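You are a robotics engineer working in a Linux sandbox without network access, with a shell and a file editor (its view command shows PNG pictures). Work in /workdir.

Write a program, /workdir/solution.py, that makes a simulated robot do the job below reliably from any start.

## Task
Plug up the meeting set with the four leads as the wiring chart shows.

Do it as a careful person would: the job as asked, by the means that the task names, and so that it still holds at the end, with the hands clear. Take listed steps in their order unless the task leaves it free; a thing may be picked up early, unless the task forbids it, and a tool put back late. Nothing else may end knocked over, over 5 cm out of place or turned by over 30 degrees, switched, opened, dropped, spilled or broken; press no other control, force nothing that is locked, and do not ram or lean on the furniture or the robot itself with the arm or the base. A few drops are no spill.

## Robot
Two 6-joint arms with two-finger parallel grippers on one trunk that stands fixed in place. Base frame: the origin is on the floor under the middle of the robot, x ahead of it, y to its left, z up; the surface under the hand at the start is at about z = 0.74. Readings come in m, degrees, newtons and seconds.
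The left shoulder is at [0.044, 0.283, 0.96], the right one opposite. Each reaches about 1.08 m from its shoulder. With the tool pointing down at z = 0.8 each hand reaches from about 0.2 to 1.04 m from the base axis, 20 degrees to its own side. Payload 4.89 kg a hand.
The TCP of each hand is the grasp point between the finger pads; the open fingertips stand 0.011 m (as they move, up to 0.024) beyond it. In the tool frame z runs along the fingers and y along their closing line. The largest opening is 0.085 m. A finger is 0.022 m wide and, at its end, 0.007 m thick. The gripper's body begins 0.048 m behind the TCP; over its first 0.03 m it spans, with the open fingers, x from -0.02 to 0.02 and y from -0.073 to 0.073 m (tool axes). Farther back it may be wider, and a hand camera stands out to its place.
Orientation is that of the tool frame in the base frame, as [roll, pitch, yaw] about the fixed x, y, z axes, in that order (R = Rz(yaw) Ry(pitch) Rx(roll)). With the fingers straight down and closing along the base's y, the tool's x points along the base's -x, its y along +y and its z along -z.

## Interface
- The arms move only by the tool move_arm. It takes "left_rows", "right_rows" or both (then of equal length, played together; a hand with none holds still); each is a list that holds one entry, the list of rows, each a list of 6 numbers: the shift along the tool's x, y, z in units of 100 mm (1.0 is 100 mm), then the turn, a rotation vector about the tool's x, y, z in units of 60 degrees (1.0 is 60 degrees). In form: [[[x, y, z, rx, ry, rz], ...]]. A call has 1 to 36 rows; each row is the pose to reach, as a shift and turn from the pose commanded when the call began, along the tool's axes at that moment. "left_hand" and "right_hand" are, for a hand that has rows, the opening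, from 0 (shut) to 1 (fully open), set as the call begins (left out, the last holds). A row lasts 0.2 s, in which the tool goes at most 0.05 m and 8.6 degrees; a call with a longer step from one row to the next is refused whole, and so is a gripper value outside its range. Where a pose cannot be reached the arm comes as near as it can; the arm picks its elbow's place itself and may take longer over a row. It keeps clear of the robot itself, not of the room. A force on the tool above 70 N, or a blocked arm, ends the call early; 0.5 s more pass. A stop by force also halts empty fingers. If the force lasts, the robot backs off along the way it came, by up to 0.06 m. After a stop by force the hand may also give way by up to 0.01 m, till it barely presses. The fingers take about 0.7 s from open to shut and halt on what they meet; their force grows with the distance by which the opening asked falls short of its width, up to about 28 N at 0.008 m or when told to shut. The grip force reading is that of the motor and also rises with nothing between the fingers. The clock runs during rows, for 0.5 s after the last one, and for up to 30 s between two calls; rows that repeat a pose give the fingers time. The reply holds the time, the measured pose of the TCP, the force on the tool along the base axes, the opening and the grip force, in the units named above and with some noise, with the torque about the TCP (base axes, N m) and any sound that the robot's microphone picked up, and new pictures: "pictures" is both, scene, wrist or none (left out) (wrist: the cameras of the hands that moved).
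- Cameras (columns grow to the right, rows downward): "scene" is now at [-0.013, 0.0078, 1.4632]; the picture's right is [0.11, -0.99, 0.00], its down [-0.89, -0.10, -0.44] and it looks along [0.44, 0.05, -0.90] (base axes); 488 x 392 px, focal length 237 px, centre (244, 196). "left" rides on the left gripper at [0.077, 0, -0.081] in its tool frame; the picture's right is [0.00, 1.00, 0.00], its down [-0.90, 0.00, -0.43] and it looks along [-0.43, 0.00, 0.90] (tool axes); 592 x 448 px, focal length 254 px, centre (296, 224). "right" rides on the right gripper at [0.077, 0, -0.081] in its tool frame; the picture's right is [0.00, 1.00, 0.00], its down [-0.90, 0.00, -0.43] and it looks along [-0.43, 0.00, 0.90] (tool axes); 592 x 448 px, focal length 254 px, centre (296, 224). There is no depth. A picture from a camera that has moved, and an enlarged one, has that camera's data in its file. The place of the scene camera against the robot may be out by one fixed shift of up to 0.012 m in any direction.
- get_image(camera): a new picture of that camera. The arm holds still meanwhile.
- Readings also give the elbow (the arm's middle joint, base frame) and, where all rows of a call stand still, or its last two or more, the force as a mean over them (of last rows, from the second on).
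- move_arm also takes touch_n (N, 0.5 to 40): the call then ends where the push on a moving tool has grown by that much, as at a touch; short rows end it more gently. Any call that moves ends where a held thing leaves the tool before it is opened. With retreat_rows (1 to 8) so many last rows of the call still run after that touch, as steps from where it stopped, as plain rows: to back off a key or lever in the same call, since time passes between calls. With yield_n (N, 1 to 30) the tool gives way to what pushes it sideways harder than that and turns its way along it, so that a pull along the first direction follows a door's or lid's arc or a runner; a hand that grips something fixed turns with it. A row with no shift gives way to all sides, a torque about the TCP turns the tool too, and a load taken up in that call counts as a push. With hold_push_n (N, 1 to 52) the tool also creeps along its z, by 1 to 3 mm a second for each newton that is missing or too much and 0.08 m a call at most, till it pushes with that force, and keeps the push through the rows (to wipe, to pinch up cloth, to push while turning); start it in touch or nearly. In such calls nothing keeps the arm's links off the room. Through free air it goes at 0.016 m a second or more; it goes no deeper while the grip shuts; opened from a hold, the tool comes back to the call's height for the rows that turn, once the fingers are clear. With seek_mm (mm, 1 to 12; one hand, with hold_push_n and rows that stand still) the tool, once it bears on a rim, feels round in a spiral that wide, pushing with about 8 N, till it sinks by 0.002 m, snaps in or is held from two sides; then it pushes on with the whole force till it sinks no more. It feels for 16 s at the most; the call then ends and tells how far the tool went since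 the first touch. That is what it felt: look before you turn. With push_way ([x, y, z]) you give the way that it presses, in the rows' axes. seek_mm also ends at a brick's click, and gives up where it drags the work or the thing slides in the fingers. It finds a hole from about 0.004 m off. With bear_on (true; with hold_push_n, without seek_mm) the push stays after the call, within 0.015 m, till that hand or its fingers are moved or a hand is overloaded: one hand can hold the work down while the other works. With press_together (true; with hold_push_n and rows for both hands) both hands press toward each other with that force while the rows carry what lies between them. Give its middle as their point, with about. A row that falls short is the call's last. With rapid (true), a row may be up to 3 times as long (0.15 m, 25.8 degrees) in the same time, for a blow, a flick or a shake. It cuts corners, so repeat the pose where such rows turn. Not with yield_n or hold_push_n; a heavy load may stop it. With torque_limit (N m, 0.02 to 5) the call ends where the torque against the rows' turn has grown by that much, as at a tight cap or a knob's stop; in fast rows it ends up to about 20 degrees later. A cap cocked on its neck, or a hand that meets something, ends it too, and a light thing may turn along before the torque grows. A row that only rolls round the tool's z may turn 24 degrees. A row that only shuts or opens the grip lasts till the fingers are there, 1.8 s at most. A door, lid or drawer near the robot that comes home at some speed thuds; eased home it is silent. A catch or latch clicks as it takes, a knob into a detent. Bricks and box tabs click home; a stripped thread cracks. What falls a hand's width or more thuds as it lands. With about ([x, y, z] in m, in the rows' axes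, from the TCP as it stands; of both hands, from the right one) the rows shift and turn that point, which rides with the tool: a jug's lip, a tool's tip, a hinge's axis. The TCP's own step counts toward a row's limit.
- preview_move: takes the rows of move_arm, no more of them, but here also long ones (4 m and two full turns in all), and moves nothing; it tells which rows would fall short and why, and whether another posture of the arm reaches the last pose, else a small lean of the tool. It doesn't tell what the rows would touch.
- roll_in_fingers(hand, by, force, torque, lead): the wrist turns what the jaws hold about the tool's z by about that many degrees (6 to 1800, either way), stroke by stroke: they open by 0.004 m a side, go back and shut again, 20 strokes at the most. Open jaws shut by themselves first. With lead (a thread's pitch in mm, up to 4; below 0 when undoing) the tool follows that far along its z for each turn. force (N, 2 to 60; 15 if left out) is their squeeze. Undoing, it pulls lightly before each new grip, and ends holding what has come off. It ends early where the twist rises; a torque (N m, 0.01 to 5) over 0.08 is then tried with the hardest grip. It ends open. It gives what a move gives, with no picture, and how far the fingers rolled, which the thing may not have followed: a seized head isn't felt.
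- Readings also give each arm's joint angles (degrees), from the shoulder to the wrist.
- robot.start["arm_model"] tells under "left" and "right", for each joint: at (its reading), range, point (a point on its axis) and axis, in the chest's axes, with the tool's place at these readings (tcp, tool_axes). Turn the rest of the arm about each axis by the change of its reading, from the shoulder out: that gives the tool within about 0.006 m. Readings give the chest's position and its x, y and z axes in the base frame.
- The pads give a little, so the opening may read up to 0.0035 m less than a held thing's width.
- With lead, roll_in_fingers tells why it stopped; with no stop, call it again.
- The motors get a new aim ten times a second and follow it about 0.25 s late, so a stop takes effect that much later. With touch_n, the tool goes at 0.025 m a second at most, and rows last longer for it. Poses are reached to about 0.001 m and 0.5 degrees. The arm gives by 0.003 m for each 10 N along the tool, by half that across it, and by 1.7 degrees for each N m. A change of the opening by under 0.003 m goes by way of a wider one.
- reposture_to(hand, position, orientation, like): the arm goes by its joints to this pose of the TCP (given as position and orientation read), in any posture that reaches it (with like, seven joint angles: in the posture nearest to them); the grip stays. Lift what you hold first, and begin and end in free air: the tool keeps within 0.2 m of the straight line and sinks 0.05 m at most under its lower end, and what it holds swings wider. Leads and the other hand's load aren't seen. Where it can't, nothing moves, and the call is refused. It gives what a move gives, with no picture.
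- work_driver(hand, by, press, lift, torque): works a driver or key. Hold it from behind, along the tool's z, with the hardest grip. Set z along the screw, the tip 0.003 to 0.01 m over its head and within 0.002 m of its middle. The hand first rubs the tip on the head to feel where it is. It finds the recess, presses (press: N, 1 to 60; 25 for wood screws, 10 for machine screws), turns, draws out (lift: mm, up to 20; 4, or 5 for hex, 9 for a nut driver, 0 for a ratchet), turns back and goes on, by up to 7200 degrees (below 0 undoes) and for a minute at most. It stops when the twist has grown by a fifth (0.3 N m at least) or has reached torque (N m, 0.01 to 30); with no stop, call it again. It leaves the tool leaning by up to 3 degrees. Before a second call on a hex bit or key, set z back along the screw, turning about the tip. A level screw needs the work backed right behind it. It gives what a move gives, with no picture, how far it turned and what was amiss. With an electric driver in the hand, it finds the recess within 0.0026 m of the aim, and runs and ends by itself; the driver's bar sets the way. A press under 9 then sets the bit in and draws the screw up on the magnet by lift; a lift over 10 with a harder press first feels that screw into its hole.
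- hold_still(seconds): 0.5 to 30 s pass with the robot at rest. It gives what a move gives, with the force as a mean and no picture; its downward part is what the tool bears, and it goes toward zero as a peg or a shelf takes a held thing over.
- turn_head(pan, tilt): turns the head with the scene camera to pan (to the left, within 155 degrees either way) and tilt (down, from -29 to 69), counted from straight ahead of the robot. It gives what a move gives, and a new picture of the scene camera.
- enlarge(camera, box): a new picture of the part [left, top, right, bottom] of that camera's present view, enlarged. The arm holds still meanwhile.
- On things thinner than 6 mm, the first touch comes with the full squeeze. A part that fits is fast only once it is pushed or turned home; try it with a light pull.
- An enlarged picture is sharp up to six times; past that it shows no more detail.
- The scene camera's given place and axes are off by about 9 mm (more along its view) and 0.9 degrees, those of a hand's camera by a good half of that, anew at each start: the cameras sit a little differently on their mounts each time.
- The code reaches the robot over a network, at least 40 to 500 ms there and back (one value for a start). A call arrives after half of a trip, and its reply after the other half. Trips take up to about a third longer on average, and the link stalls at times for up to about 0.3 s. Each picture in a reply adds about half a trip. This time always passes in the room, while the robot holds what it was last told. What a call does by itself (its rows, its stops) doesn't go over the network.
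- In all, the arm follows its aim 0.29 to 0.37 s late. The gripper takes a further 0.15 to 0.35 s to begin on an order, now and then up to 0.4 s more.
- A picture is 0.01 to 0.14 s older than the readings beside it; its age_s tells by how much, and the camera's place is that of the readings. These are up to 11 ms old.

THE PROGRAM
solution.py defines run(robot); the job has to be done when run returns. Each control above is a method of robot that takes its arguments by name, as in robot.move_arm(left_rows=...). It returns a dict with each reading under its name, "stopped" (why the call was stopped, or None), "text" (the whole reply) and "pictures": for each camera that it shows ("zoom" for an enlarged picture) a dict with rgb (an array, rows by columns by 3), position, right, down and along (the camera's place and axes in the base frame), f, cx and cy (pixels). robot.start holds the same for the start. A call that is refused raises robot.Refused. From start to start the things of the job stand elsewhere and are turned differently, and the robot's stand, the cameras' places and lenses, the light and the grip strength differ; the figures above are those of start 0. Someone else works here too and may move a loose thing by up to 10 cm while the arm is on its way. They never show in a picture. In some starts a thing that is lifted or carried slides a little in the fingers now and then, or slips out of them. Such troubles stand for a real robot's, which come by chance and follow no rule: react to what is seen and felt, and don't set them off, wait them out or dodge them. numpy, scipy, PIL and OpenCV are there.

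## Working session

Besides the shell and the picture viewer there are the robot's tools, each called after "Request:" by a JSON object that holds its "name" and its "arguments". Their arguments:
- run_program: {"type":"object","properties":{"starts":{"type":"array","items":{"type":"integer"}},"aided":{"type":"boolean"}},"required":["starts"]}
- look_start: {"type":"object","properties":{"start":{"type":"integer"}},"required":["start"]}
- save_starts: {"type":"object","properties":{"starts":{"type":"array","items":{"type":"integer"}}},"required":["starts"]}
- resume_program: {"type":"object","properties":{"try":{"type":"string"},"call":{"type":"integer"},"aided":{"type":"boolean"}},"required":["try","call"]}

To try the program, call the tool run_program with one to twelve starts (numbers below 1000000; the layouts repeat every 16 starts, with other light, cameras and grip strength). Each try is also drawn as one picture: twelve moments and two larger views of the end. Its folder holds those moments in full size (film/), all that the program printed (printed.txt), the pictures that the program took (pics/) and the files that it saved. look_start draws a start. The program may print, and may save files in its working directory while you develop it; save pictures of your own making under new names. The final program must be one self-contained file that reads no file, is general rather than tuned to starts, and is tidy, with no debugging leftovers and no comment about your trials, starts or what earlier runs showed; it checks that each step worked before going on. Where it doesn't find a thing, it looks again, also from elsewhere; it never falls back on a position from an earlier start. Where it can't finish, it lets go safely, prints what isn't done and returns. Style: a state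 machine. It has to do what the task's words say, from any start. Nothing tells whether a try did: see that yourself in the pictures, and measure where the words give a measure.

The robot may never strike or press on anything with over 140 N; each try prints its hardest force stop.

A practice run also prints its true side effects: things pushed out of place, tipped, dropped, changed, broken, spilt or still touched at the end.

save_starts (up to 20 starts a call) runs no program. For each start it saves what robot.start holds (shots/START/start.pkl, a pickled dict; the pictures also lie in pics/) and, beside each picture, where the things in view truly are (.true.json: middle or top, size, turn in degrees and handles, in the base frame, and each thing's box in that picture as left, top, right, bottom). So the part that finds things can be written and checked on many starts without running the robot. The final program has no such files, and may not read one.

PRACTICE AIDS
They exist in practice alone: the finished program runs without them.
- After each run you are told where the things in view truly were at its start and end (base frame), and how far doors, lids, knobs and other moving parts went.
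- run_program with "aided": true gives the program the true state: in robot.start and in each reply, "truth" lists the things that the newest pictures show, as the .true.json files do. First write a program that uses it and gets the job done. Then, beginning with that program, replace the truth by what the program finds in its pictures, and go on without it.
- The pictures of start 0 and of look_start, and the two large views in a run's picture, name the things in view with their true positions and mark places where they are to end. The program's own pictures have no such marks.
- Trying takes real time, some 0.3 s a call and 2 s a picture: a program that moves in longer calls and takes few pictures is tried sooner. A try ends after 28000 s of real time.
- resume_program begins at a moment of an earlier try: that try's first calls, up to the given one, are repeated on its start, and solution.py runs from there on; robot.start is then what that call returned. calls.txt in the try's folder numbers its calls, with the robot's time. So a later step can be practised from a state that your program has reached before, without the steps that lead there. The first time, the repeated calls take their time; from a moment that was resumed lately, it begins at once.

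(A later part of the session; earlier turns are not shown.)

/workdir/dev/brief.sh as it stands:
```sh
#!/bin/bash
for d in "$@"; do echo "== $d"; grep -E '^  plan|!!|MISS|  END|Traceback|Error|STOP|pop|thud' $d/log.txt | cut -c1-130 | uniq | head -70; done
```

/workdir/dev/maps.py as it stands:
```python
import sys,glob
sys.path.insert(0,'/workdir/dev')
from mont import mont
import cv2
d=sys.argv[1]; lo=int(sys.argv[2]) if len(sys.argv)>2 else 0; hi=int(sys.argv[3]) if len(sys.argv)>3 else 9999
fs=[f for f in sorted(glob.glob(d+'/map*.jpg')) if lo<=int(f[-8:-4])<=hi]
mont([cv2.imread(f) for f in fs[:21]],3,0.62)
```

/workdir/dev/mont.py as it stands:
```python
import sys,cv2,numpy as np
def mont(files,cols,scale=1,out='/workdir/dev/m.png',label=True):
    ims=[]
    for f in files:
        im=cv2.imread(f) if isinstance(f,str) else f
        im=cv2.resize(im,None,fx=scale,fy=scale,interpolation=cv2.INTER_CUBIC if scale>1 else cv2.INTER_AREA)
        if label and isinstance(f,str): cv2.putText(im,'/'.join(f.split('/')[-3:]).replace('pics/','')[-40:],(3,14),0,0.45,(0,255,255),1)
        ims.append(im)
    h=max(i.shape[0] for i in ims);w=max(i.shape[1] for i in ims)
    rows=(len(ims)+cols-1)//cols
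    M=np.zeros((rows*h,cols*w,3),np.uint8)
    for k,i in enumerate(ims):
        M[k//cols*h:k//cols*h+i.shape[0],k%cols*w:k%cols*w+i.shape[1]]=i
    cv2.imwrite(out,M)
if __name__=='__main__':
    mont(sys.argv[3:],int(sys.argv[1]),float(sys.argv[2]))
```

Request:
{"name": "run_program", "arguments": {"starts": [8,9,10,11,12,13,14,15], "aided": true}}

```text
start 8: the program ran to its end; ended at 1094 s after 650 calls; force stops 0; side effects: green lead a on the floor; green lead b on the floor; picture: runs/016_start8/film.png
truly, at the start (base frame, m): blue lead middle [0.462, -0.183, 0.744]; blue plug middle [0.551, -0.121, 0.746], turned -76.0 degrees; blue plug middle [0.573, -0.208, 0.746], turned -76.0 degrees; yellow lead middle [0.427, 0.11, 0.743]; yellow plug middle [0.505, 0.187, 0.745], turned -69.0 degrees; yellow plug middle [0.537, 0.103, 0.745], turned -69.0 degrees; red lead middle [0.457, -0.289, 0.743]; red plug middle [0.567, -0.298, 0.745], turned -119.0 degrees; red plug middle [0.524, -0.377, 0.745], turned -119.0 degrees; green lead middle [0.371, -0.099, 0.743]; green plug middle [0.472, -0.053, 0.746], turned -90.0 degrees; green plug middle [0.472, -0.143, 0.746], turned -90.0 degrees; blue mailer left inner wall middle [0.493, -0.551, 0.741], turned to 0.0 degrees (shut 90.0, open 0.0); grey travel mouse middle [0.66, -0.545, 0.751], turned -82.0 degrees; blue mailer left wall top middle [0.493, -0.585, 0.741], turned to 0.0 degrees (shut 90.0, open 0.0); blue mailer left outer wall middle [0.493, -0.62, 0.741], turned to -0.0 degrees (shut 90.0, open 0.0)
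truly, at the end (base frame, m): blue lead middle [0.497, 0.039, 0.759]; blue plug middle [0.586, 0.149, 0.772], turned -88.0 degrees; blue plug middle [0.586, -0.053, 0.772], turned -92.0 degrees; yellow lead middle [0.494, -0.006, 0.759]; yellow plug middle [0.584, 0.045, 0.772], turned -90.0 degrees; yellow plug middle [0.584, -0.101, 0.772], turned -91.0 degrees; red lead middle [0.487, -0.214, 0.758]; red plug middle [0.584, -0.149, 0.772], turned -90.0 degrees; red plug middle [0.584, -0.28, 0.772], turned -90.0 degrees; green lead middle [0.203, -0.292, 0.005]; green plug middle [0.208, -0.191, 0.006], turned -40.0 degrees; green plug middle [0.311, -0.231, 0.006], turned -36.0 degrees; blue mailer front wall middle [0.402, -0.75, 0.741], turned to 0.0 degrees (shut 90.0, open 0.0); blue mailer left front ear middle [0.403, -0.629, 0.741], turned to -0.0 degrees (shut 90.0, open 0.0); blue mailer right front ear middle [0.403, -0.871, 0.741], turned to -0.0 degrees (shut 90.0, open 0.0); blue mailer middle [0.493, -0.75, 0.741], turned -90.0 degrees
truly, parts that move: blue mailer left inner wall turns from 90 (shut) to 0 (open) degrees: 0 at the start, 0 to 0 on the way, 0 at the end; blue mailer left wall top turns from 90 (shut) to 0 (open) degrees: 0 at the start, 0 to 0 on the way, 0 at the end; blue mailer left outer wall turns from 90 (shut) to 0 (open) degrees: -0 at the start, -0 to -0 on the way, -0 at the end; blue mailer front wall turns from 90 (shut) to 0 (open) degrees: 0 at the start, 0 to 0 on the way, 0 at the end; blue mailer left front ear turns from 90 (shut) to 0 (open) degrees: -0 at the start, -0 to -0 on the way, -0 at the end; blue mailer right front ear turns from 90 (shut) to 0 (open) degrees: -0 at the start, -0 to -0 on the way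, -0 at the end
Not done: no plug is home in hub port 4, screen.

start 9: the program ran to its end; ended at 523 s after 232 calls; force stops 0; side effects: none; picture: runs/016_start9/film.png
truly, at the start (base frame, m): blue lead middle [0.333, -0.098, 0.744]; blue plug middle [0.443, -0.075, 0.747], turned -101.0 degrees; blue plug middle [0.424, -0.163, 0.746], turned -102.0 degrees; yellow lead middle [0.383, 0.191, 0.743]; yellow plug middle [0.492, 0.168, 0.745], turned -125.0 degrees; yellow plug middle [0.439, 0.095, 0.745], turned -125.0 degrees; red lead middle [0.387, -0.347, 0.743]; red plug middle [0.481, -0.288, 0.745], turned -82.0 degrees; red plug middle [0.494, -0.378, 0.745], turned -82.0 degrees; green lead middle [0.408, -0.069, 0.743]; green plug middle [0.493, 0.002, 0.746], turned -74.0 degrees; green plug middle [0.518, -0.084, 0.746], turned -74.0 degrees; wiring chart middle [0.799, 0.002, 0.873], turned -81.0 degrees; grey travel mouse middle [0.61, -0.495, 0.751], turned -82.0 degrees; blue mailer left lid wing middle [0.623, -0.589, 0.741], turned to 0.0 degrees (shut 90.0, open 0.0); blue mailer left back ear middle [0.532, -0.579, 0.741], turned to 0.0 degrees (shut 90.0, open 0.0)
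truly, at the end (base frame, m): blue lead middle [0.495, 0.052, 0.77]; blue plug middle [0.535, 0.197, 0.772], turned -82.0 degrees; blue plug middle [0.536, -0.003, 0.772], turned -89.0 degrees; yellow lead middle [0.438, 0.025, 0.757]; yellow plug middle [0.534, 0.095, 0.772], turned -90.0 degrees; yellow plug middle [0.534, -0.05, 0.772], turned -92.0 degrees; red lead middle [0.436, -0.166, 0.758]; red plug middle [0.534, -0.099, 0.772], turned -90.0 degrees; red plug middle [0.534, -0.229, 0.773], turned -90.0 degrees; green lead middle [0.443, -0.242, 0.756]; green plug middle [0.534, -0.147, 0.772], turned -89.0 degrees; green plug middle [0.534, -0.341, 0.772], turned -95.0 degrees; blue mailer front wall middle [0.353, -0.7, 0.741], turned to 0.0 degrees (shut 90.0, open 0.0); blue mailer left front ear middle [0.354, -0.579, 0.741], turned to -0.0 degrees (shut 90.0, open 0.0); blue mailer right front ear middle [0.354, -0.821, 0.741], turned to -0.0 degrees (shut 90.0, open 0.0); blue mailer middle [0.443, -0.7, 0.741], turned -90.0 degrees
truly, parts that move: blue mailer left lid wing turns from 90 (shut) to 0 (open) degrees: 0 at the start, 0 to 0 on the way, 0 at the end; blue mailer left back ear turns from 90 (shut) to 0 (open) degrees: 0 at the start, 0 to 0 on the way, 0 at the end; blue mailer left front ear turns from 90 (shut) to 0 (open) degrees: -0 at the start, -0 to -0 on the way, -0 at the end; blue mailer left outer wall turns from 90 (shut) to 0 (open) degrees: -0 at the start, -0 to -0 on the way, -0 at the end; blue mailer left wall top turns from 90 (shut) to 0 (open) degrees: 0 at the start, 0 to 0 on the way, 0 at the end; blue mailer left inner wall turns from 90 (shut) to 0 (open) degrees: 0 at the start, 0 to 0 on the way, 0 at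 the end; blue mailer front wall turns from 90 (shut) to 0 (open) degrees: 0 at the start, 0 to 0 on the way, 0 at the end; blue mailer right front ear turns from 90 (shut) to 0 (open) degrees: -0 at the start, -0 to -0 on the way, -0 at the end
All eight plugs are home.

start 10: the program ran to its end; ended at 437 s after 194 calls; force stops 0; side effects: none; picture: runs/016_start10/film.png
truly, at the start (base frame, m): blue lead middle [0.453, -0.032, 0.743]; blue plug middle [0.553, 0.019, 0.746], turned -86.0 degrees; blue plug middle [0.559, -0.07, 0.746], turned -86.0 degrees; yellow lead middle [0.377, 0.062, 0.743]; yellow plug middle [0.449, 0.146, 0.745], turned -64.0 degrees; yellow plug middle [0.488, 0.065, 0.745], turned -64.0 degrees; red lead middle [0.322, -0.215, 0.741]; red plug middle [0.433, -0.209, 0.745], turned -111.0 degrees; red plug middle [0.401, -0.293, 0.745], turned -111.0 degrees; green lead middle [0.469, -0.267, 0.748]; green plug middle [0.529, -0.173, 0.746], turned -59.0 degrees; green plug middle [0.575, -0.25, 0.746], turned -59.0 degrees; blue mailer left inner wall middle [0.493, -0.551, 0.741], turned to 0.0 degrees (shut 90.0, open 0.0); grey travel mouse middle [0.66, -0.545, 0.751], turned -82.0 degrees; blue mailer left wall top middle [0.493, -0.585, 0.741], turned to 0.0 degrees (shut 90.0, open 0.0); blue mailer left outer wall middle [0.493, -0.62, 0.741], turned to -0.0 degrees (shut 90.0, open 0.0)
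truly, at the end (base frame, m): blue lead middle [0.545, 0.001, 0.77]; blue plug middle [0.585, 0.147, 0.772], turned -81.0 degrees; blue plug middle [0.586, -0.054, 0.772], turned -87.0 degrees; yellow lead middle [0.488, -0.026, 0.757]; yellow plug middle [0.584, -0.101, 0.772], turned -92.0 degrees; red lead middle [0.486, -0.215, 0.759]; red plug middle [0.584, -0.149, 0.772], turned -90.0 degrees; red plug middle [0.585, -0.28, 0.772], turned -90.0 degrees; green lead middle [0.494, -0.297, 0.758]; green plug middle [0.584, -0.197, 0.772], turned -90.0 degrees; green plug middle [0.584, -0.393, 0.773], turned -91.0 degrees; blue mailer front wall middle [0.402, -0.75, 0.741], turned to 0.0 degrees (shut 90.0, open 0.0); blue mailer left front ear middle [0.403, -0.629, 0.741], turned to -0.0 degrees (shut 90.0, open 0.0); blue mailer right front ear middle [0.403, -0.871, 0.741], turned to -0.0 degrees (shut 90.0, open 0.0); blue mailer middle [0.493, -0.75, 0.741], turned -90.0 degrees; blue mailer left outer wall middle [0.493, -0.62, 0.741], turned to -0.0 degrees (shut 90.0, open 0.0)
truly, parts that move: blue mailer left inner wall turns from 90 (shut) to 0 (open) degrees: 0 at the start, 0 to 0 on the way, 0 at the end; blue mailer left wall top turns from 90 (shut) to 0 (open) degrees: 0 at the start, 0 to 0 on the way, 0 at the end; blue mailer left outer wall turns from 90 (shut) to 0 (open) degrees: -0 at the start, -0 to -0 on the way, -0 at the end; blue mailer front wall turns from 90 (shut) to 0 (open) degrees: 0 at the start, 0 to 0 on the way, 0 at the end; blue mailer left front ear turns from 90 (shut) to 0 (open) degrees: -0 at the start, -0 to -0 on the way, -0 at the end; blue mailer right front ear turns from 90 (shut) to 0 (open) degrees: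 -0 at the start, -0 to -0 on the way, -0 at the end; blue mailer left back ear turns from 90 (shut) to 0 (open) degrees: 0 at the start, 0 to 0 on the way, 0 at the end
All eight plugs are home.

start 11: the program ran to its end; ended at 410 s after 201 calls; force stops 0; side effects: none; picture: runs/016_start11/film.png
truly, at the start (base frame, m): blue lead middle [0.35, -0.011, 0.743]; blue plug middle [0.451, 0.038, 0.746], turned -87.0 degrees; blue plug middle [0.456, -0.051, 0.746], turned -88.0 degrees; yellow lead middle [0.319, 0.139, 0.743]; yellow plug middle [0.416, 0.191, 0.745], turned -86.0 degrees; yellow plug middle [0.423, 0.101, 0.745], turned -86.0 degrees; red lead middle [0.315, -0.158, 0.743]; red plug middle [0.425, -0.163, 0.745], turned -117.0 degrees; red plug middle [0.385, -0.244, 0.745], turned -116.0 degrees; green lead middle [0.287, -0.034, 0.744]; green plug middle [0.392, -0.003, 0.746], turned -99.0 degrees; green plug middle [0.381, -0.095, 0.746], turned -97.0 degrees; wiring chart middle [0.789, -0.123, 0.873], turned -91.0 degrees; grey travel mouse middle [0.56, -0.495, 0.751], turned -82.0 degrees; blue mailer left lid wing middle [0.573, -0.59, 0.741], turned to 0.0 degrees (shut 90.0, open 0.0); blue mailer left back ear middle [0.482, -0.579, 0.741], turned to 0.0 degrees (shut 90.0, open 0.0)
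truly, at the end (base frame, m): blue lead middle [0.4, 0.082, 0.756]; blue plug middle [0.486, 0.199, 0.772], turned -87.0 degrees; blue plug middle [0.486, -0.003, 0.772], turned -90.0 degrees; yellow lead middle [0.393, 0.028, 0.76]; yellow plug middle [0.484, 0.095, 0.772], turned -90.0 degrees; yellow plug middle [0.484, -0.051, 0.772], turned -90.0 degrees; red lead middle [0.387, -0.165, 0.756]; red plug middle [0.484, -0.099, 0.771], turned -90.0 degrees; red plug middle [0.484, -0.23, 0.772], turned -90.0 degrees; green lead middle [0.393, -0.241, 0.76]; green plug middle [0.484, -0.147, 0.773], turned -89.0 degrees; green plug middle [0.484, -0.343, 0.772], turned -90.0 degrees; blue mailer front wall middle [0.302, -0.7, 0.741], turned to 0.0 degrees (shut 90.0, open 0.0); blue mailer middle [0.393, -0.7, 0.741], turned -90.0 degrees; blue mailer left front ear middle [0.303, -0.579, 0.741], turned to -0.0 degrees (shut 90.0, open 0.0); blue mailer right front ear middle [0.303, -0.821, 0.741], turned to -0.0 degrees (shut 90.0, open 0.0)
truly, parts that move: blue mailer left lid wing turns from 90 (shut) to 0 (open) degrees: 0 at the start, 0 to 0 on the way, 0 at the end; blue mailer left back ear turns from 90 (shut) to 0 (open) degrees: 0 at the start, 0 to 0 on the way, 0 at the end; blue mailer left front ear turns from 90 (shut) to 0 (open) degrees: -0 at the start, -0 to -0 on the way, -0 at the end; blue mailer left outer wall turns from 90 (shut) to 0 (open) degrees: -0 at the start, -0 to -0 on the way, -0 at the end; blue mailer right outer wall turns from 90 (shut) to 0 (open) degrees: -0 at the start, -0 to -0 on the way, -0 at the end; blue mailer front wall turns from 90 (shut) to 0 (open) degrees: 0 at the start, 0 to 0 on the way, 0 at the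 end; blue mailer left inner wall turns from 90 (shut) to 0 (open) degrees: 0 at the start, 0 to 0 on the way, 0 at the end; blue mailer left wall top turns from 90 (shut) to 0 (open) degrees: 0 at the start, 0 to 0 on the way, 0 at the end
All eight plugs are home.

start 12: the program ran to its end; ended at 468 s after 247 calls; force stops 0; side effects: none; picture: runs/016_start12/film.png
truly, at the start (base frame, m): blue lead middle [0.35, 0.017, 0.743]; blue plug middle [0.457, 0.052, 0.746], turned -95.0 degrees; blue plug middle [0.448, -0.038, 0.746], turned -95.0 degrees; yellow lead middle [0.228, 0.083, 0.742]; yellow plug middle [0.337, 0.105, 0.745], turned -103.0 degrees; yellow plug middle [0.316, 0.016, 0.746], turned -102.0 degrees; red lead middle [0.362, -0.263, 0.743]; red plug middle [0.47, -0.288, 0.745], turned -125.0 degrees; red plug middle [0.415, -0.36, 0.745], turned -127.0 degrees; green lead middle [0.359, -0.191, 0.745]; green plug middle [0.415, -0.097, 0.746], turned -56.0 degrees; green plug middle [0.469, -0.171, 0.746], turned -57.0 degrees; wiring chart middle [0.764, -0.168, 0.873], turned -90.0 degrees; grey travel mouse middle [0.56, -0.495, 0.751], turned -82.0 degrees; blue mailer left inner wall middle [0.393, -0.501, 0.741], turned to 0.0 degrees (shut 90.0, open 0.0); blue mailer left wall top middle [0.393, -0.535, 0.741], turned to 0.0 degrees (shut 90.0, open 0.0)
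truly, at the end (base frame, m): blue lead middle [0.395, 0.098, 0.76]; blue plug middle [0.486, 0.2, 0.772], turned -89.0 degrees; blue plug middle [0.486, -0.003, 0.772], turned -90.0 degrees; yellow lead middle [0.388, 0.022, 0.757]; yellow plug middle [0.484, 0.095, 0.772], turned -90.0 degrees; yellow plug middle [0.485, -0.051, 0.772], turned -90.0 degrees; red lead middle [0.395, -0.191, 0.762]; red plug middle [0.484, -0.099, 0.772], turned -90.0 degrees; red plug middle [0.485, -0.23, 0.772], turned -90.0 degrees; green lead middle [0.395, -0.236, 0.758]; green plug middle [0.484, -0.147, 0.772], turned -89.0 degrees; green plug middle [0.484, -0.343, 0.772], turned -91.0 degrees; blue mailer front wall middle [0.303, -0.7, 0.741], turned to 0.0 degrees (shut 90.0, open 0.0); blue mailer middle [0.393, -0.7, 0.741], turned -90.0 degrees; blue mailer left front ear middle [0.304, -0.579, 0.741], turned to -0.0 degrees (shut 90.0, open 0.0); blue mailer right front ear middle [0.304, -0.821, 0.741], turned to -0.0 degrees (shut 90.0, open 0.0)
truly, parts that move: blue mailer left inner wall turns from 90 (shut) to 0 (open) degrees: 0 at the start, 0 to 0 on the way, 0 at the end; blue mailer left wall top turns from 90 (shut) to 0 (open) degrees: 0 at the start, 0 to 0 on the way, 0 at the end; blue mailer front wall turns from 90 (shut) to 0 (open) degrees: 0 at the start, 0 to 0 on the way, 0 at the end; blue mailer left front ear turns from 90 (shut) to 0 (open) degrees: -0 at the start, -0 to -0 on the way, -0 at the end; blue mailer right front ear turns from 90 (shut) to 0 (open) degrees: -0 at the start, -0 to -0 on the way, -0 at the end; blue mailer left outer wall turns from 90 (shut) to 0 (open) degrees: -0 at the start, -0 to -0 on the way, -0 at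 the end; blue mailer back wall turns from 90 (shut) to 0 (open) degrees: -0 at the start, -0 to -0 on the way, -0 at the end; blue mailer left back ear turns from 90 (shut) to 0 (open) degrees: 0 at the start, 0 to 0 on the way, 0 at the end
All eight plugs are home.

start 13: the program ran to its end; ended at 965 s after 527 calls; force stops 0; side effects: none; picture: runs/016_start13/film.png
truly, at the start (base frame, m): blue lead middle [0.381, 0.052, 0.743]; blue plug middle [0.485, 0.095, 0.746], turned -91.0 degrees; blue plug middle [0.483, 0.005, 0.746], turned -91.0 degrees; yellow lead middle [0.369, 0.208, 0.743]; yellow plug middle [0.467, 0.258, 0.745], turned -87.0 degrees; yellow plug middle [0.472, 0.168, 0.745], turned -87.0 degrees; red lead middle [0.309, -0.21, 0.743]; red plug middle [0.421, -0.213, 0.746], turned -113.0 degrees; red plug middle [0.382, -0.293, 0.745], turned -115.0 degrees; green lead middle [0.417, -0.147, 0.743]; green plug middle [0.494, -0.067, 0.746], turned -68.0 degrees; green plug middle [0.529, -0.15, 0.746], turned -69.0 degrees; wiring chart middle [0.82, -0.095, 0.873], turned -92.0 degrees; grey travel mouse middle [0.61, -0.445, 0.751], turned -82.0 degrees; blue mailer left lid wing middle [0.623, -0.539, 0.741], turned to 0.0 degrees (shut 90.0, open 0.0); blue mailer left back ear middle [0.532, -0.529, 0.741], turned to 0.0 degrees (shut 90.0, open 0.0)
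truly, at the end (base frame, m): blue lead middle [0.446, 0.139, 0.758]; blue plug middle [0.535, 0.25, 0.773], turned -90.0 degrees; blue plug middle [0.536, 0.048, 0.772], turned -91.0 degrees; yellow lead middle [0.446, 0.107, 0.762]; yellow plug middle [0.534, 0.147, 0.773], turned -95.0 degrees; yellow plug middle [0.532, 0.003, 0.772], turned -101.0 degrees; red lead middle [0.437, -0.115, 0.758]; red plug middle [0.534, -0.049, 0.773], turned -90.0 degrees; red plug middle [0.535, -0.18, 0.772], turned -90.0 degrees; green lead middle [0.444, -0.195, 0.757]; green plug middle [0.534, -0.097, 0.772], turned -90.0 degrees; green plug middle [0.534, -0.293, 0.772], turned -90.0 degrees; blue mailer front wall middle [0.353, -0.65, 0.741], turned to 0.0 degrees (shut 90.0, open 0.0); blue mailer right front ear middle [0.354, -0.771, 0.741], turned to -0.0 degrees (shut 90.0, open 0.0); blue mailer middle [0.443, -0.65, 0.741], turned -90.0 degrees; blue mailer left front ear middle [0.354, -0.529, 0.741], turned to -0.0 degrees (shut 90.0, open 0.0)
truly, parts that move: blue mailer left lid wing turns from 90 (shut) to 0 (open) degrees: 0 at the start, 0 to 0 on the way, 0 at the end; blue mailer left back ear turns from 90 (shut) to 0 (open) degrees: 0 at the start, 0 to 0 on the way, 0 at the end; blue mailer front wall turns from 90 (shut) to 0 (open) degrees: 0 at the start, 0 to 0 on the way, 0 at the end; blue mailer left front ear turns from 90 (shut) to 0 (open) degrees: -0 at the start, -0 to -0 on the way, -0 at the end; blue mailer left outer wall turns from 90 (shut) to 0 (open) degrees: -0 at the start, -0 to -0 on the way, -0 at the end; blue mailer back wall turns from 90 (shut) to 0 (open) degrees: -0 at the start, -0 to -0 on the way, -0 at the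 end; blue mailer left wall top turns from 90 (shut) to 0 (open) degrees: 0 at the start, 0 to 0 on the way, 0 at the end; blue mailer left inner wall turns from 90 (shut) to 0 (open) degrees: 0 at the start, 0 to 0 on the way, 0 at the end
All eight plugs are home.

start 14: the program ran to its end; ended at 403 s after 215 calls; force stops 0; side effects: none; picture: runs/016_start14/film.png
truly, at the start (base frame, m): blue lead middle [0.403, 0.121, 0.744]; blue plug middle [0.508, 0.159, 0.746], turned -94.0 degrees; blue plug middle [0.503, 0.07, 0.746], turned -93.0 degrees; yellow lead middle [0.362, 0.169, 0.743]; yellow plug middle [0.468, 0.199, 0.745], turned -97.0 degrees; yellow plug middle [0.456, 0.11, 0.745], turned -99.0 degrees; red lead middle [0.403, -0.154, 0.743]; red plug middle [0.5, -0.09, 0.745], turned -89.0 degrees; red plug middle [0.502, -0.18, 0.745], turned -89.0 degrees; green lead middle [0.329, -0.042, 0.743]; green plug middle [0.433, -0.005, 0.746], turned -94.0 degrees; green plug middle [0.427, -0.094, 0.746], turned -94.0 degrees; grey travel mouse middle [0.61, -0.395, 0.751], turned -82.0 degrees; blue mailer left inner wall middle [0.443, -0.401, 0.741], turned to 0.0 degrees (shut 90.0, open 0.0); blue mailer left wall top middle [0.443, -0.435, 0.741], turned to 0.0 degrees (shut 90.0, open 0.0); blue mailer left back ear middle [0.532, -0.479, 0.741], turned to 0.0 degrees (shut 90.0, open 0.0)
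truly, at the end (base frame, m): blue lead middle [0.447, 0.187, 0.762]; blue plug middle [0.536, 0.3, 0.772], turned -90.0 degrees; blue plug middle [0.536, 0.097, 0.772], turned -89.0 degrees; yellow lead middle [0.442, 0.146, 0.759]; yellow plug middle [0.535, 0.195, 0.772], turned -90.0 degrees; yellow plug middle [0.533, 0.051, 0.773], turned -96.0 degrees; red lead middle [0.454, -0.116, 0.76]; red plug middle [0.533, -0.004, 0.772], turned -77.0 degrees; red plug middle [0.533, -0.133, 0.772], turned -81.0 degrees; green lead middle [0.445, -0.137, 0.757]; green plug middle [0.534, -0.047, 0.772], turned -90.0 degrees; green plug middle [0.534, -0.243, 0.772], turned -91.0 degrees; blue mailer right front ear middle [0.353, -0.721, 0.741], turned to -0.0 degrees (shut 90.0, open 0.0); blue mailer front wall middle [0.352, -0.6, 0.741], turned to 0.0 degrees (shut 90.0, open 0.0); blue mailer right outer wall middle [0.443, -0.73, 0.741], turned to -0.0 degrees (shut 90.0, open 0.0); blue mailer right wall top middle [0.443, -0.765, 0.741], turned to 0.0 degrees (shut 90.0, open 0.0)
truly, parts that move: blue mailer left inner wall turns from 90 (shut) to 0 (open) degrees: 0 at the start, 0 to 0 on the way, 0 at the end; blue mailer left wall top turns from 90 (shut) to 0 (open) degrees: 0 at the start, 0 to 0 on the way, 0 at the end; blue mailer left back ear turns from 90 (shut) to 0 (open) degrees: 0 at the start, 0 to 0 on the way, 0 at the end; blue mailer right front ear turns from 90 (shut) to 0 (open) degrees: -0 at the start, -0 to -0 on the way, -0 at the end; blue mailer front wall turns from 90 (shut) to 0 (open) degrees: 0 at the start, 0 to 0 on the way, 0 at the end; blue mailer right outer wall turns from 90 (shut) to 0 (open) degrees: -0 at the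 start, -0 to -0 on the way, -0 at the end; blue mailer right wall top turns from 90 (shut) to 0 (open) degrees: 0 at the start, 0 to 0 on the way, 0 at the end; blue mailer left front ear turns from 90 (shut) to 0 (open) degrees: -0 at the start, -0 to -0 on the way, -0 at the end
All eight plugs are home.

start 15: the program ran to its end; ended at 440 s after 204 calls; force stops 0; side effects: none; picture: runs/016_start15/film.png
truly, at the start (base frame, m): blue lead middle [0.35, -0.006, 0.743]; blue plug middle [0.453, 0.038, 0.746], turned -90.0 degrees; blue plug middle [0.452, -0.052, 0.746], turned -90.0 degrees; yellow lead middle [0.286, 0.175, 0.743]; yellow plug middle [0.395, 0.162, 0.745], turned -121.0 degrees; yellow plug middle [0.349, 0.084, 0.745], turned -121.0 degrees; red lead middle [0.271, -0.343, 0.743]; red plug middle [0.368, -0.29, 0.745], turned -86.0 degrees; red plug middle [0.375, -0.38, 0.745], turned -86.0 degrees; green lead middle [0.319, -0.147, 0.743]; green plug middle [0.429, -0.147, 0.746], turned -114.0 degrees; green plug middle [0.393, -0.23, 0.746], turned -114.0 degrees; blue mailer left inner wall middle [0.393, -0.551, 0.741], turned to 0.0 degrees (shut 90.0, open 0.0); grey travel mouse middle [0.56, -0.545, 0.751], turned -82.0 degrees; wiring chart middle [0.765, -0.064, 0.873], turned -97.0 degrees; blue mailer left wall top middle [0.393, -0.585, 0.741], turned to 0.0 degrees (shut 90.0, open 0.0)
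truly, at the end (base frame, m): blue lead middle [0.395, 0.048, 0.757]; blue plug middle [0.486, 0.15, 0.773], turned -90.0 degrees; blue plug middle [0.487, -0.053, 0.772], turned -90.0 degrees; yellow lead middle [0.388, -0.028, 0.757]; yellow plug middle [0.484, 0.045, 0.772], turned -90.0 degrees; yellow plug middle [0.484, -0.101, 0.772], turned -90.0 degrees; red lead middle [0.386, -0.219, 0.759]; red plug middle [0.484, -0.149, 0.772], turned -89.0 degrees; red plug middle [0.485, -0.28, 0.772], turned -90.0 degrees; green lead middle [0.424, -0.255, 0.768]; green plug middle [0.484, -0.196, 0.772], turned -91.0 degrees; green plug middle [0.484, -0.391, 0.772], turned -96.0 degrees; blue mailer front wall middle [0.303, -0.75, 0.741], turned to 0.0 degrees (shut 90.0, open 0.0); blue mailer left front ear middle [0.304, -0.629, 0.741], turned to -0.0 degrees (shut 90.0, open 0.0); blue mailer middle [0.393, -0.75, 0.741], turned -90.0 degrees; blue mailer left outer wall middle [0.393, -0.62, 0.741], turned to -0.0 degrees (shut 90.0, open 0.0)
truly, parts that move: blue mailer left inner wall turns from 90 (shut) to 0 (open) degrees: 0 at the start, 0 to 0 on the way, 0 at the end; blue mailer left wall top turns from 90 (shut) to 0 (open) degrees: 0 at the start, 0 to 0 on the way, 0 at the end; blue mailer front wall turns from 90 (shut) to 0 (open) degrees: 0 at the start, 0 to 0 on the way, 0 at the end; blue mailer left front ear turns from 90 (shut) to 0 (open) degrees: -0 at the start, -0 to -0 on the way, -0 at the end; blue mailer left outer wall turns from 90 (shut) to 0 (open) degrees: -0 at the start, -0 to -0 on the way, -0 at the end; blue mailer right front ear turns from 90 (shut) to 0 (open) degrees: -0 at the start, -0 to -0 on the way, -0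 at the end; blue mailer left back ear turns from 90 (shut) to 0 (open) degrees: 0 at the start, 0 to 0 on the way, 0 at the end
All eight plugs are home.
```

```bash
cd /workdir && cp -r src dev/src_v15 && dev/brief.sh runs/016_start*
```

```text
== runs/016_start10
  plan #23 SEAT 0 blue [-44.  146.  -25.5] [0. 0. 0.] left 15.0 yaw 0
  plan #42 SEAT 2 blue [-42.   74.  -25.5] [-37.5   0.    0. ] right 15.0 yaw -38
  plan #60 SEAT 3 yellow [-108.   193.   -26.5] [22.5  0.   0. ] right 15.0 yaw 22
    #69 t172.8 r n17 [-109.5  160.1   52.3] [-179.9, 16.1, -158.2] F[-0.3  0.2 -0.3] w0.0 g18  | STOP stopped in row 8 (right hand
  !!  carry stopped in row 8 (right hand): the held thing left the tool; the commanded pose is now the measured one
  plan #74 SEAT 7 green [ -24. -122.  -26.] [30.  0.  0.] right 24.0 yaw 30
  plan #92 SEAT 5 green [-73. -58. -26.] [45.  0.  0.] right 15.0 yaw 45
  plan #111 SEAT 4 red [-165.   -79.   -26.5] [-22.5   0.    0. ] right 15.0 yaw -22
  plan #130 SEAT 6 red [-188.  -168.   -26.5] [-75.   0.   0.] right 15.0 yaw -75
  plan #150 SEAT 3 yellow [-106.   193.   -26.5] [22.5  0.   0. ] left 15.0 yaw 22
  plan #169 SEAT 1 yellow [-140.   254.   -26.5] [75.  0.  0.] left 15.0 yaw 75
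  END [0, 1, 2, 3, 4, 5, 6, 7] rounds 9 troubles 1 calls 194 t 437
== runs/016_start11
  plan #23 SET_ASIDE 1 yellow [-83.  264.  -26.5] [7.5 0.  0. ] left 15.0 yaw 8
  plan #40 SEAT 0 blue [-48.  113.  -25.5] [7.5 0.  0. ] left 15.0 yaw 8
  plan #58 SEAT 2 blue [-48.   39.  -25.5] [-37.5   0.    0. ] right 15.0 yaw -38
  plan #77 SEAT 4 red [-72.  -88.  -26.5] [-22.5   0.    0. ] right 15.0 yaw -22
  plan #95 SEAT 6 red [-110.  -168.   -26.5] [-37.5   0.    0. ] right 15.0 yaw -38
  plan #114 SEAT 3 yellow [-78.  176.  -26.5] [0. 0. 0.] left 15.0 yaw 0
  plan #134 SEAT 1 yellow [-89.  304.  -26.5] [75.  0.  0.] left 15.0 yaw 75
  plan #154 SEAT 7 green [-115.  -19.  -26.] [-15.   0.   0.] right 15.0 yaw -15
  plan #174 SEAT 5 green [-148.  -35.  -26.] [60.  0.  0.] right 15.0 yaw 60
  END [0, 1, 2, 3, 4, 5, 6, 7] rounds 9 troubles 0 calls 201 t 410
== runs/016_start12
  plan #23 SEAT 0 blue [-41.  128.  -25.5] [-7.5  0.   0. ] left 15.0 yaw -8
  plan #41 SEAT 2 blue [-49.   51.  -25.5] [-45.   0.   0.] right 15.0 yaw -45
  plan #59 SEAT 3 yellow [-120.   171.   -26.5] [15.  0.  0.] left 15.0 yaw 15
  !!  grasp something is under a finger
  plan #70 SET_ASIDE 6 red [ -84.  -283.   -26.5] [-37.5   0.    0. ] left 15.0 yaw -38
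  !!  inspect the plug cannot be taken as it lies
  plan #79 SET_ASIDE 6 red [ -83.  -284.   -26.5] [-37.5   0.    0. ] left 15.0 yaw -38
  !!  inspect the plug cannot be taken as it lies
  plan #88 SEAT 7 green [-29. -94. -26.] [30.  0.  0.] left 24.0 yaw 30
  plan #108 SEAT 5 green [-107.  -78.  -26.] [30.  0.  0.] right 15.0 yaw 30
  plan #126 SEAT 3 yellow [-120.   171.   -26.5] [15.  0.  0.] right 15.0 yaw 15
  plan #156 SEAT 1 yellow [-123.   200.   -26.5] [52.5  0.   0. ] left 15.0 yaw 53
  plan #189 FREE 6 red [ -84.  -286.   -26.5] [-37.5   0.    0. ] left 0.0 yaw -36
  !!  survey the arm fell short
  plan #204 SEAT 4 red [ -29.  -216.   -26.5] [-22.5   0.    0. ] right 15.0 yaw -22
  plan #222 SEAT 6 red [ -96.  -313.   -26.5] [-67.5   0.    0. ] right 15.0 yaw -67
  END [0, 1, 2, 3, 4, 5, 6, 7] rounds 12 troubles 4 calls 247 t 468
== runs/016_start13
  plan #23 SET_ASIDE 1 yellow [-84.  286.  -26.5] [0. 0. 0.] left 15.0 yaw 0
  plan #40 SEAT 0 blue [-65.  122.  -25.5] [0. 0. 0.] left 15.0 yaw 0
  MISS 0
  !!  push the plug does not go home
  plan #79 SEAT 2 blue [-78.   81.  -25.5] [-30.   0.   0.] left 15.0 yaw -30
  MISS 2
  !!  push the plug does not go home
  plan #123 SEAT 3 yellow [-80.  197.  -26.5] [0. 0. 0.] left 15.0 yaw 0
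  plan #141 SEAT 1 yellow [-120.   286.   -26.5] [67.5  0.   0. ] left 15.0 yaw 68
  plan #160 SEAT 5 green [-56. -43. -26.] [22.5  0.   0. ] right 15.0 yaw 22
  plan #178 SEAT 4 red [-128.  -191.   -26.5] [-22.5   0.    0. ] right 15.0 yaw -22
  plan #197 SEAT 7 green [ -20. -127.  -26.] [22.5  0.   0. ] right 24.0 yaw 22
  plan #216 SEAT 6 red [-158.  -249.   -26.5] [-75.   0.   0.] right 15.0 yaw -75
  plan #237 SEAT 2 blue [-62.   70.  -25.5] [15.  0.  0.] left 15.0 yaw 15
  MISS 2
  !!  push the plug does not go home
  plan #278 SEAT 2 blue [-65.   90.  -25.5] [37.5  0.   0. ] left 15.0 yaw 38
  MISS 2
  !!  push the plug does not go home
  plan #329 SEAT 2 blue [-68.   71.  -25.5] [37.5  0.   0. ] left 8.0 yaw 38
  plan #361 SEAT 0 blue [-69.  158.  -25.5] [7.5 0.  0. ] left 15.0 yaw 8
    #371 t701.2 l n15 [-68.9 211.9  49.5] [-179.8, 13.9, -175.5] F[-0.3  0.   0.4] w0.0 g24  | STOP stopped in row 9 (left hand): 
  !!  carry stopped in row 9 (left hand): the held thing left the tool; the commanded pose is now the measured one
  plan #388 SEAT 0 blue [-78.  149.  -25.5] [7.5 0.  0. ] right 15.0 yaw 8
  !!  inspect the plug lies on its side
  plan #409 SEAT 0 blue [-76.  151.  -25.5] [7.5 0.  0. ] left 8.0 yaw 8
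    #419 t780.0 l n15 [-54.2 274.2  23.8] [179.7, 8.4, -179.7] F[ 0.4 -1.6 -0.3] w15.0 g30  | heard: pop
  !!  align the plug does not sit in the fingers as it should
  plan #439 SEAT 1 yellow [-24.  291.  -26.5] [30.  0.  0.] left 24.0 yaw 30
  plan #458 SEAT 0 blue [-65.  239.  -25.5] [52.5  0.   0. ] left 15.0 yaw 53
  MISS 0
  !!  push the plug does not go home
  plan #502 SEAT 0 blue [-50.  281.  -25.5] [22.5  0.   0. ] left 15.0 yaw 23
  END [0, 1, 2, 3, 4, 5, 6, 7] rounds 18 troubles 8 calls 527 t 964
== runs/016_start14
  plan #23 SEAT 0 blue [-42.  141.  -25.5] [0. 0. 0.] left 15.0 yaw 0
  plan #41 SEAT 2 blue [-50.   59.  -25.5] [-37.5   0.    0. ] left 15.0 yaw -38
  plan #61 SEAT 4 red [ -49.  -113.   -26.5] [0. 0. 0.] right 15.0 yaw 0
  plan #79 SEAT 6 red [ -43.  -198.   -26.5] [-30.   0.   0.] right 15.0 yaw -30
  plan #97 SEAT 7 green [-123. -116.  -26.] [0. 0. 0.] right 15.0 yaw 0
  plan #115 SEAT 5 green [-88. -15. -26.] [52.5  0.   0. ] right 15.0 yaw 52
  plan #135 SEAT 1 yellow [-82.  179.  -26.5] [-7.5  0.   0. ] left 15.0 yaw -8
  plan #165 SEAT 3 yellow [-67.   91.  -26.5] [-7.5  0.   0. ] left 15.0 yaw -8
  !!  grasp something is under a finger
  plan #189 SEAT 3 yellow [-63.   94.  -26.5] [-7.5  0.   0. ] right 15.0 yaw -8
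  END [0, 1, 2, 3, 4, 5, 6, 7] rounds 9 troubles 1 calls 215 t 403
== runs/016_start15
  plan #23 SEAT 0 blue [-46.  166.  -25.5] [0. 0. 0.] left 15.0 yaw 0
  plan #42 SEAT 2 blue [-48.   86.  -25.5] [-37.5   0.    0. ] right 15.0 yaw -38
  plan #62 SEAT 7 green [-109. -104.  -26.] [-22.5   0.    0. ] right 15.0 yaw -22
  plan #82 SEAT 5 green [-85. -70. -26.] [45.  0.  0.] right 15.0 yaw 45
  plan #101 SEAT 1 yellow [-106.   291.   -26.5] [-30.   0.   0.] left 15.0 yaw -30
  plan #120 SEAT 3 yellow [-118.    21.   -26.5] [-45.   0.   0.] right 15.0 yaw -45
  plan #156 SEAT 4 red [-133.  -164.   -26.5] [7.5 0.  0. ] left 8.0 yaw 8
  plan #177 SEAT 6 red [-120.  -243.   -26.5] [-60.   0.   0.] right 15.0 yaw -60
  END [0, 1, 2, 3, 4, 5, 6, 7] rounds 8 troubles 0 calls 204 t 440
== runs/016_start8
  plan #23 SEAT 0 blue [-46.    6.  -25.5] [15.  0.  0.] left 15.0 yaw 15
  plan #41 SEAT 2 blue [-71.   41.  -25.5] [-45.   0.   0.] right 15.0 yaw -45
  plan #59 SEAT 4 red [ -30.  -172.   -26.5] [-30.   0.   0.] right 24.0 yaw -30
  plan #77 SEAT 6 red [ -74.  -238.   -26.5] [-52.5   0.    0. ] right 15.0 yaw -52
  plan #95 SEAT 5 green [-148.  137.  -26.] [22.5  0.   0. ] right 15.0 yaw 22
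  !!  inspect another lead is in the fingers' way
  plan #101 SEAT 3 yellow [-59.  229.  -26.5] [22.5  0.   0. ] left 15.0 yaw 22
  plan #121 SEAT 1 yellow [-92.  285.  -26.5] [60.  0.  0.] left 15.0 yaw 60
  plan #151 SEAT 5 green [-124.  121.  -26.] [-75.   0.   0.] right 15.0 yaw -75
  !!  inspect the plug does not show clearly
  plan #172 SEAT 5 green [-124.  121.  -26.] [-75.   0.   0.] left 15.0 yaw -75
  !!  inspect the plug does not show clearly
  plan #193 SEAT 5 green [-124.  121.  -26.] [-75.   0.   0.] right 8.0 yaw -75
  !!  inspect the plug does not show clearly
  plan #214 SEAT 5 green [-124.  120.  -26.] [-75.   0.   0.] left 8.0 yaw -75
  !!  inspect another lead is in the fingers' way
  plan #258 FREE 5 green [-124.  120.  -26.] [-75.   0.   0.] right 0.0 yaw 178
  plan #284 SEAT 7 green [-126.  136.  -26.] [0. 0. 0.] right 15.0 yaw 0
  !!  inspect the plug lies on its side
  plan #305 FREE 5 green [-127.  134.  -26.] [-7.5  0.   0. ] left 0.0 yaw -1
    #314 t610.6 l n32 [-322.9  816.1  305.9] [180.0, 0.3, -179.8] F[ 1.2 -0.1  0. ] w12.3 g0  | heard: thud, thud, thud
  !!  choose no loose end can be taken
  END [0, 1, 2, 3, 4, 6] rounds 14 troubles 30 calls 650 t 1093
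== runs/016_start9
  plan #23 SEAT 7 green [-31.  -8. -26.] [15.  0.  0.] right 15.0 yaw 15
  plan #41 SEAT 5 green [-90.   4. -26.] [67.5  0.   0. ] right 15.0 yaw 68
  plan #61 SET_ASIDE 1 yellow [-58.  247.  -26.5] [-30.   0.   0.] left 15.0 yaw -30
  plan #78 SEAT 0 blue [ -87.  -112.   -25.5] [-45.   0.   0.] left 15.0 yaw -45
  !!  inspect the plug does not show clearly
  plan #87 SEAT 0 blue [ -86.  -112.   -25.5] [-45.   0.   0.] left 15.0 yaw -45
  plan #107 SEAT 2 blue [-137.    49.   -25.5] [-67.5   0.    0. ] right 15.0 yaw -67
  plan #126 SEAT 3 yellow [-116.   179.   -26.5] [-15.   0.   0.] left 15.0 yaw -15
  plan #145 SEAT 1 yellow [-118.   263.   -26.5] [67.5  0.   0. ] left 15.0 yaw 67
  plan #164 SEAT 4 red [ -68.  -216.   -26.5] [7.5 0.  0. ] right 15.0 yaw 8
  plan #195 FREE 6 red [ -52.  -255.   -26.5] [105.   0.   0.] right 0.0 yaw -51
  plan #206 SEAT 6 red [ -61.  -212.   -26.5] [-30.   0.   0.] right 15.0 yaw -30
  END [0, 1, 2, 3, 4, 5, 6, 7] rounds 11 troubles 1 calls 232 t 523
```

```bash
cd /workdir && python3 dev/maps.py runs/016_start8 0 330
```

```text
(no output)
```

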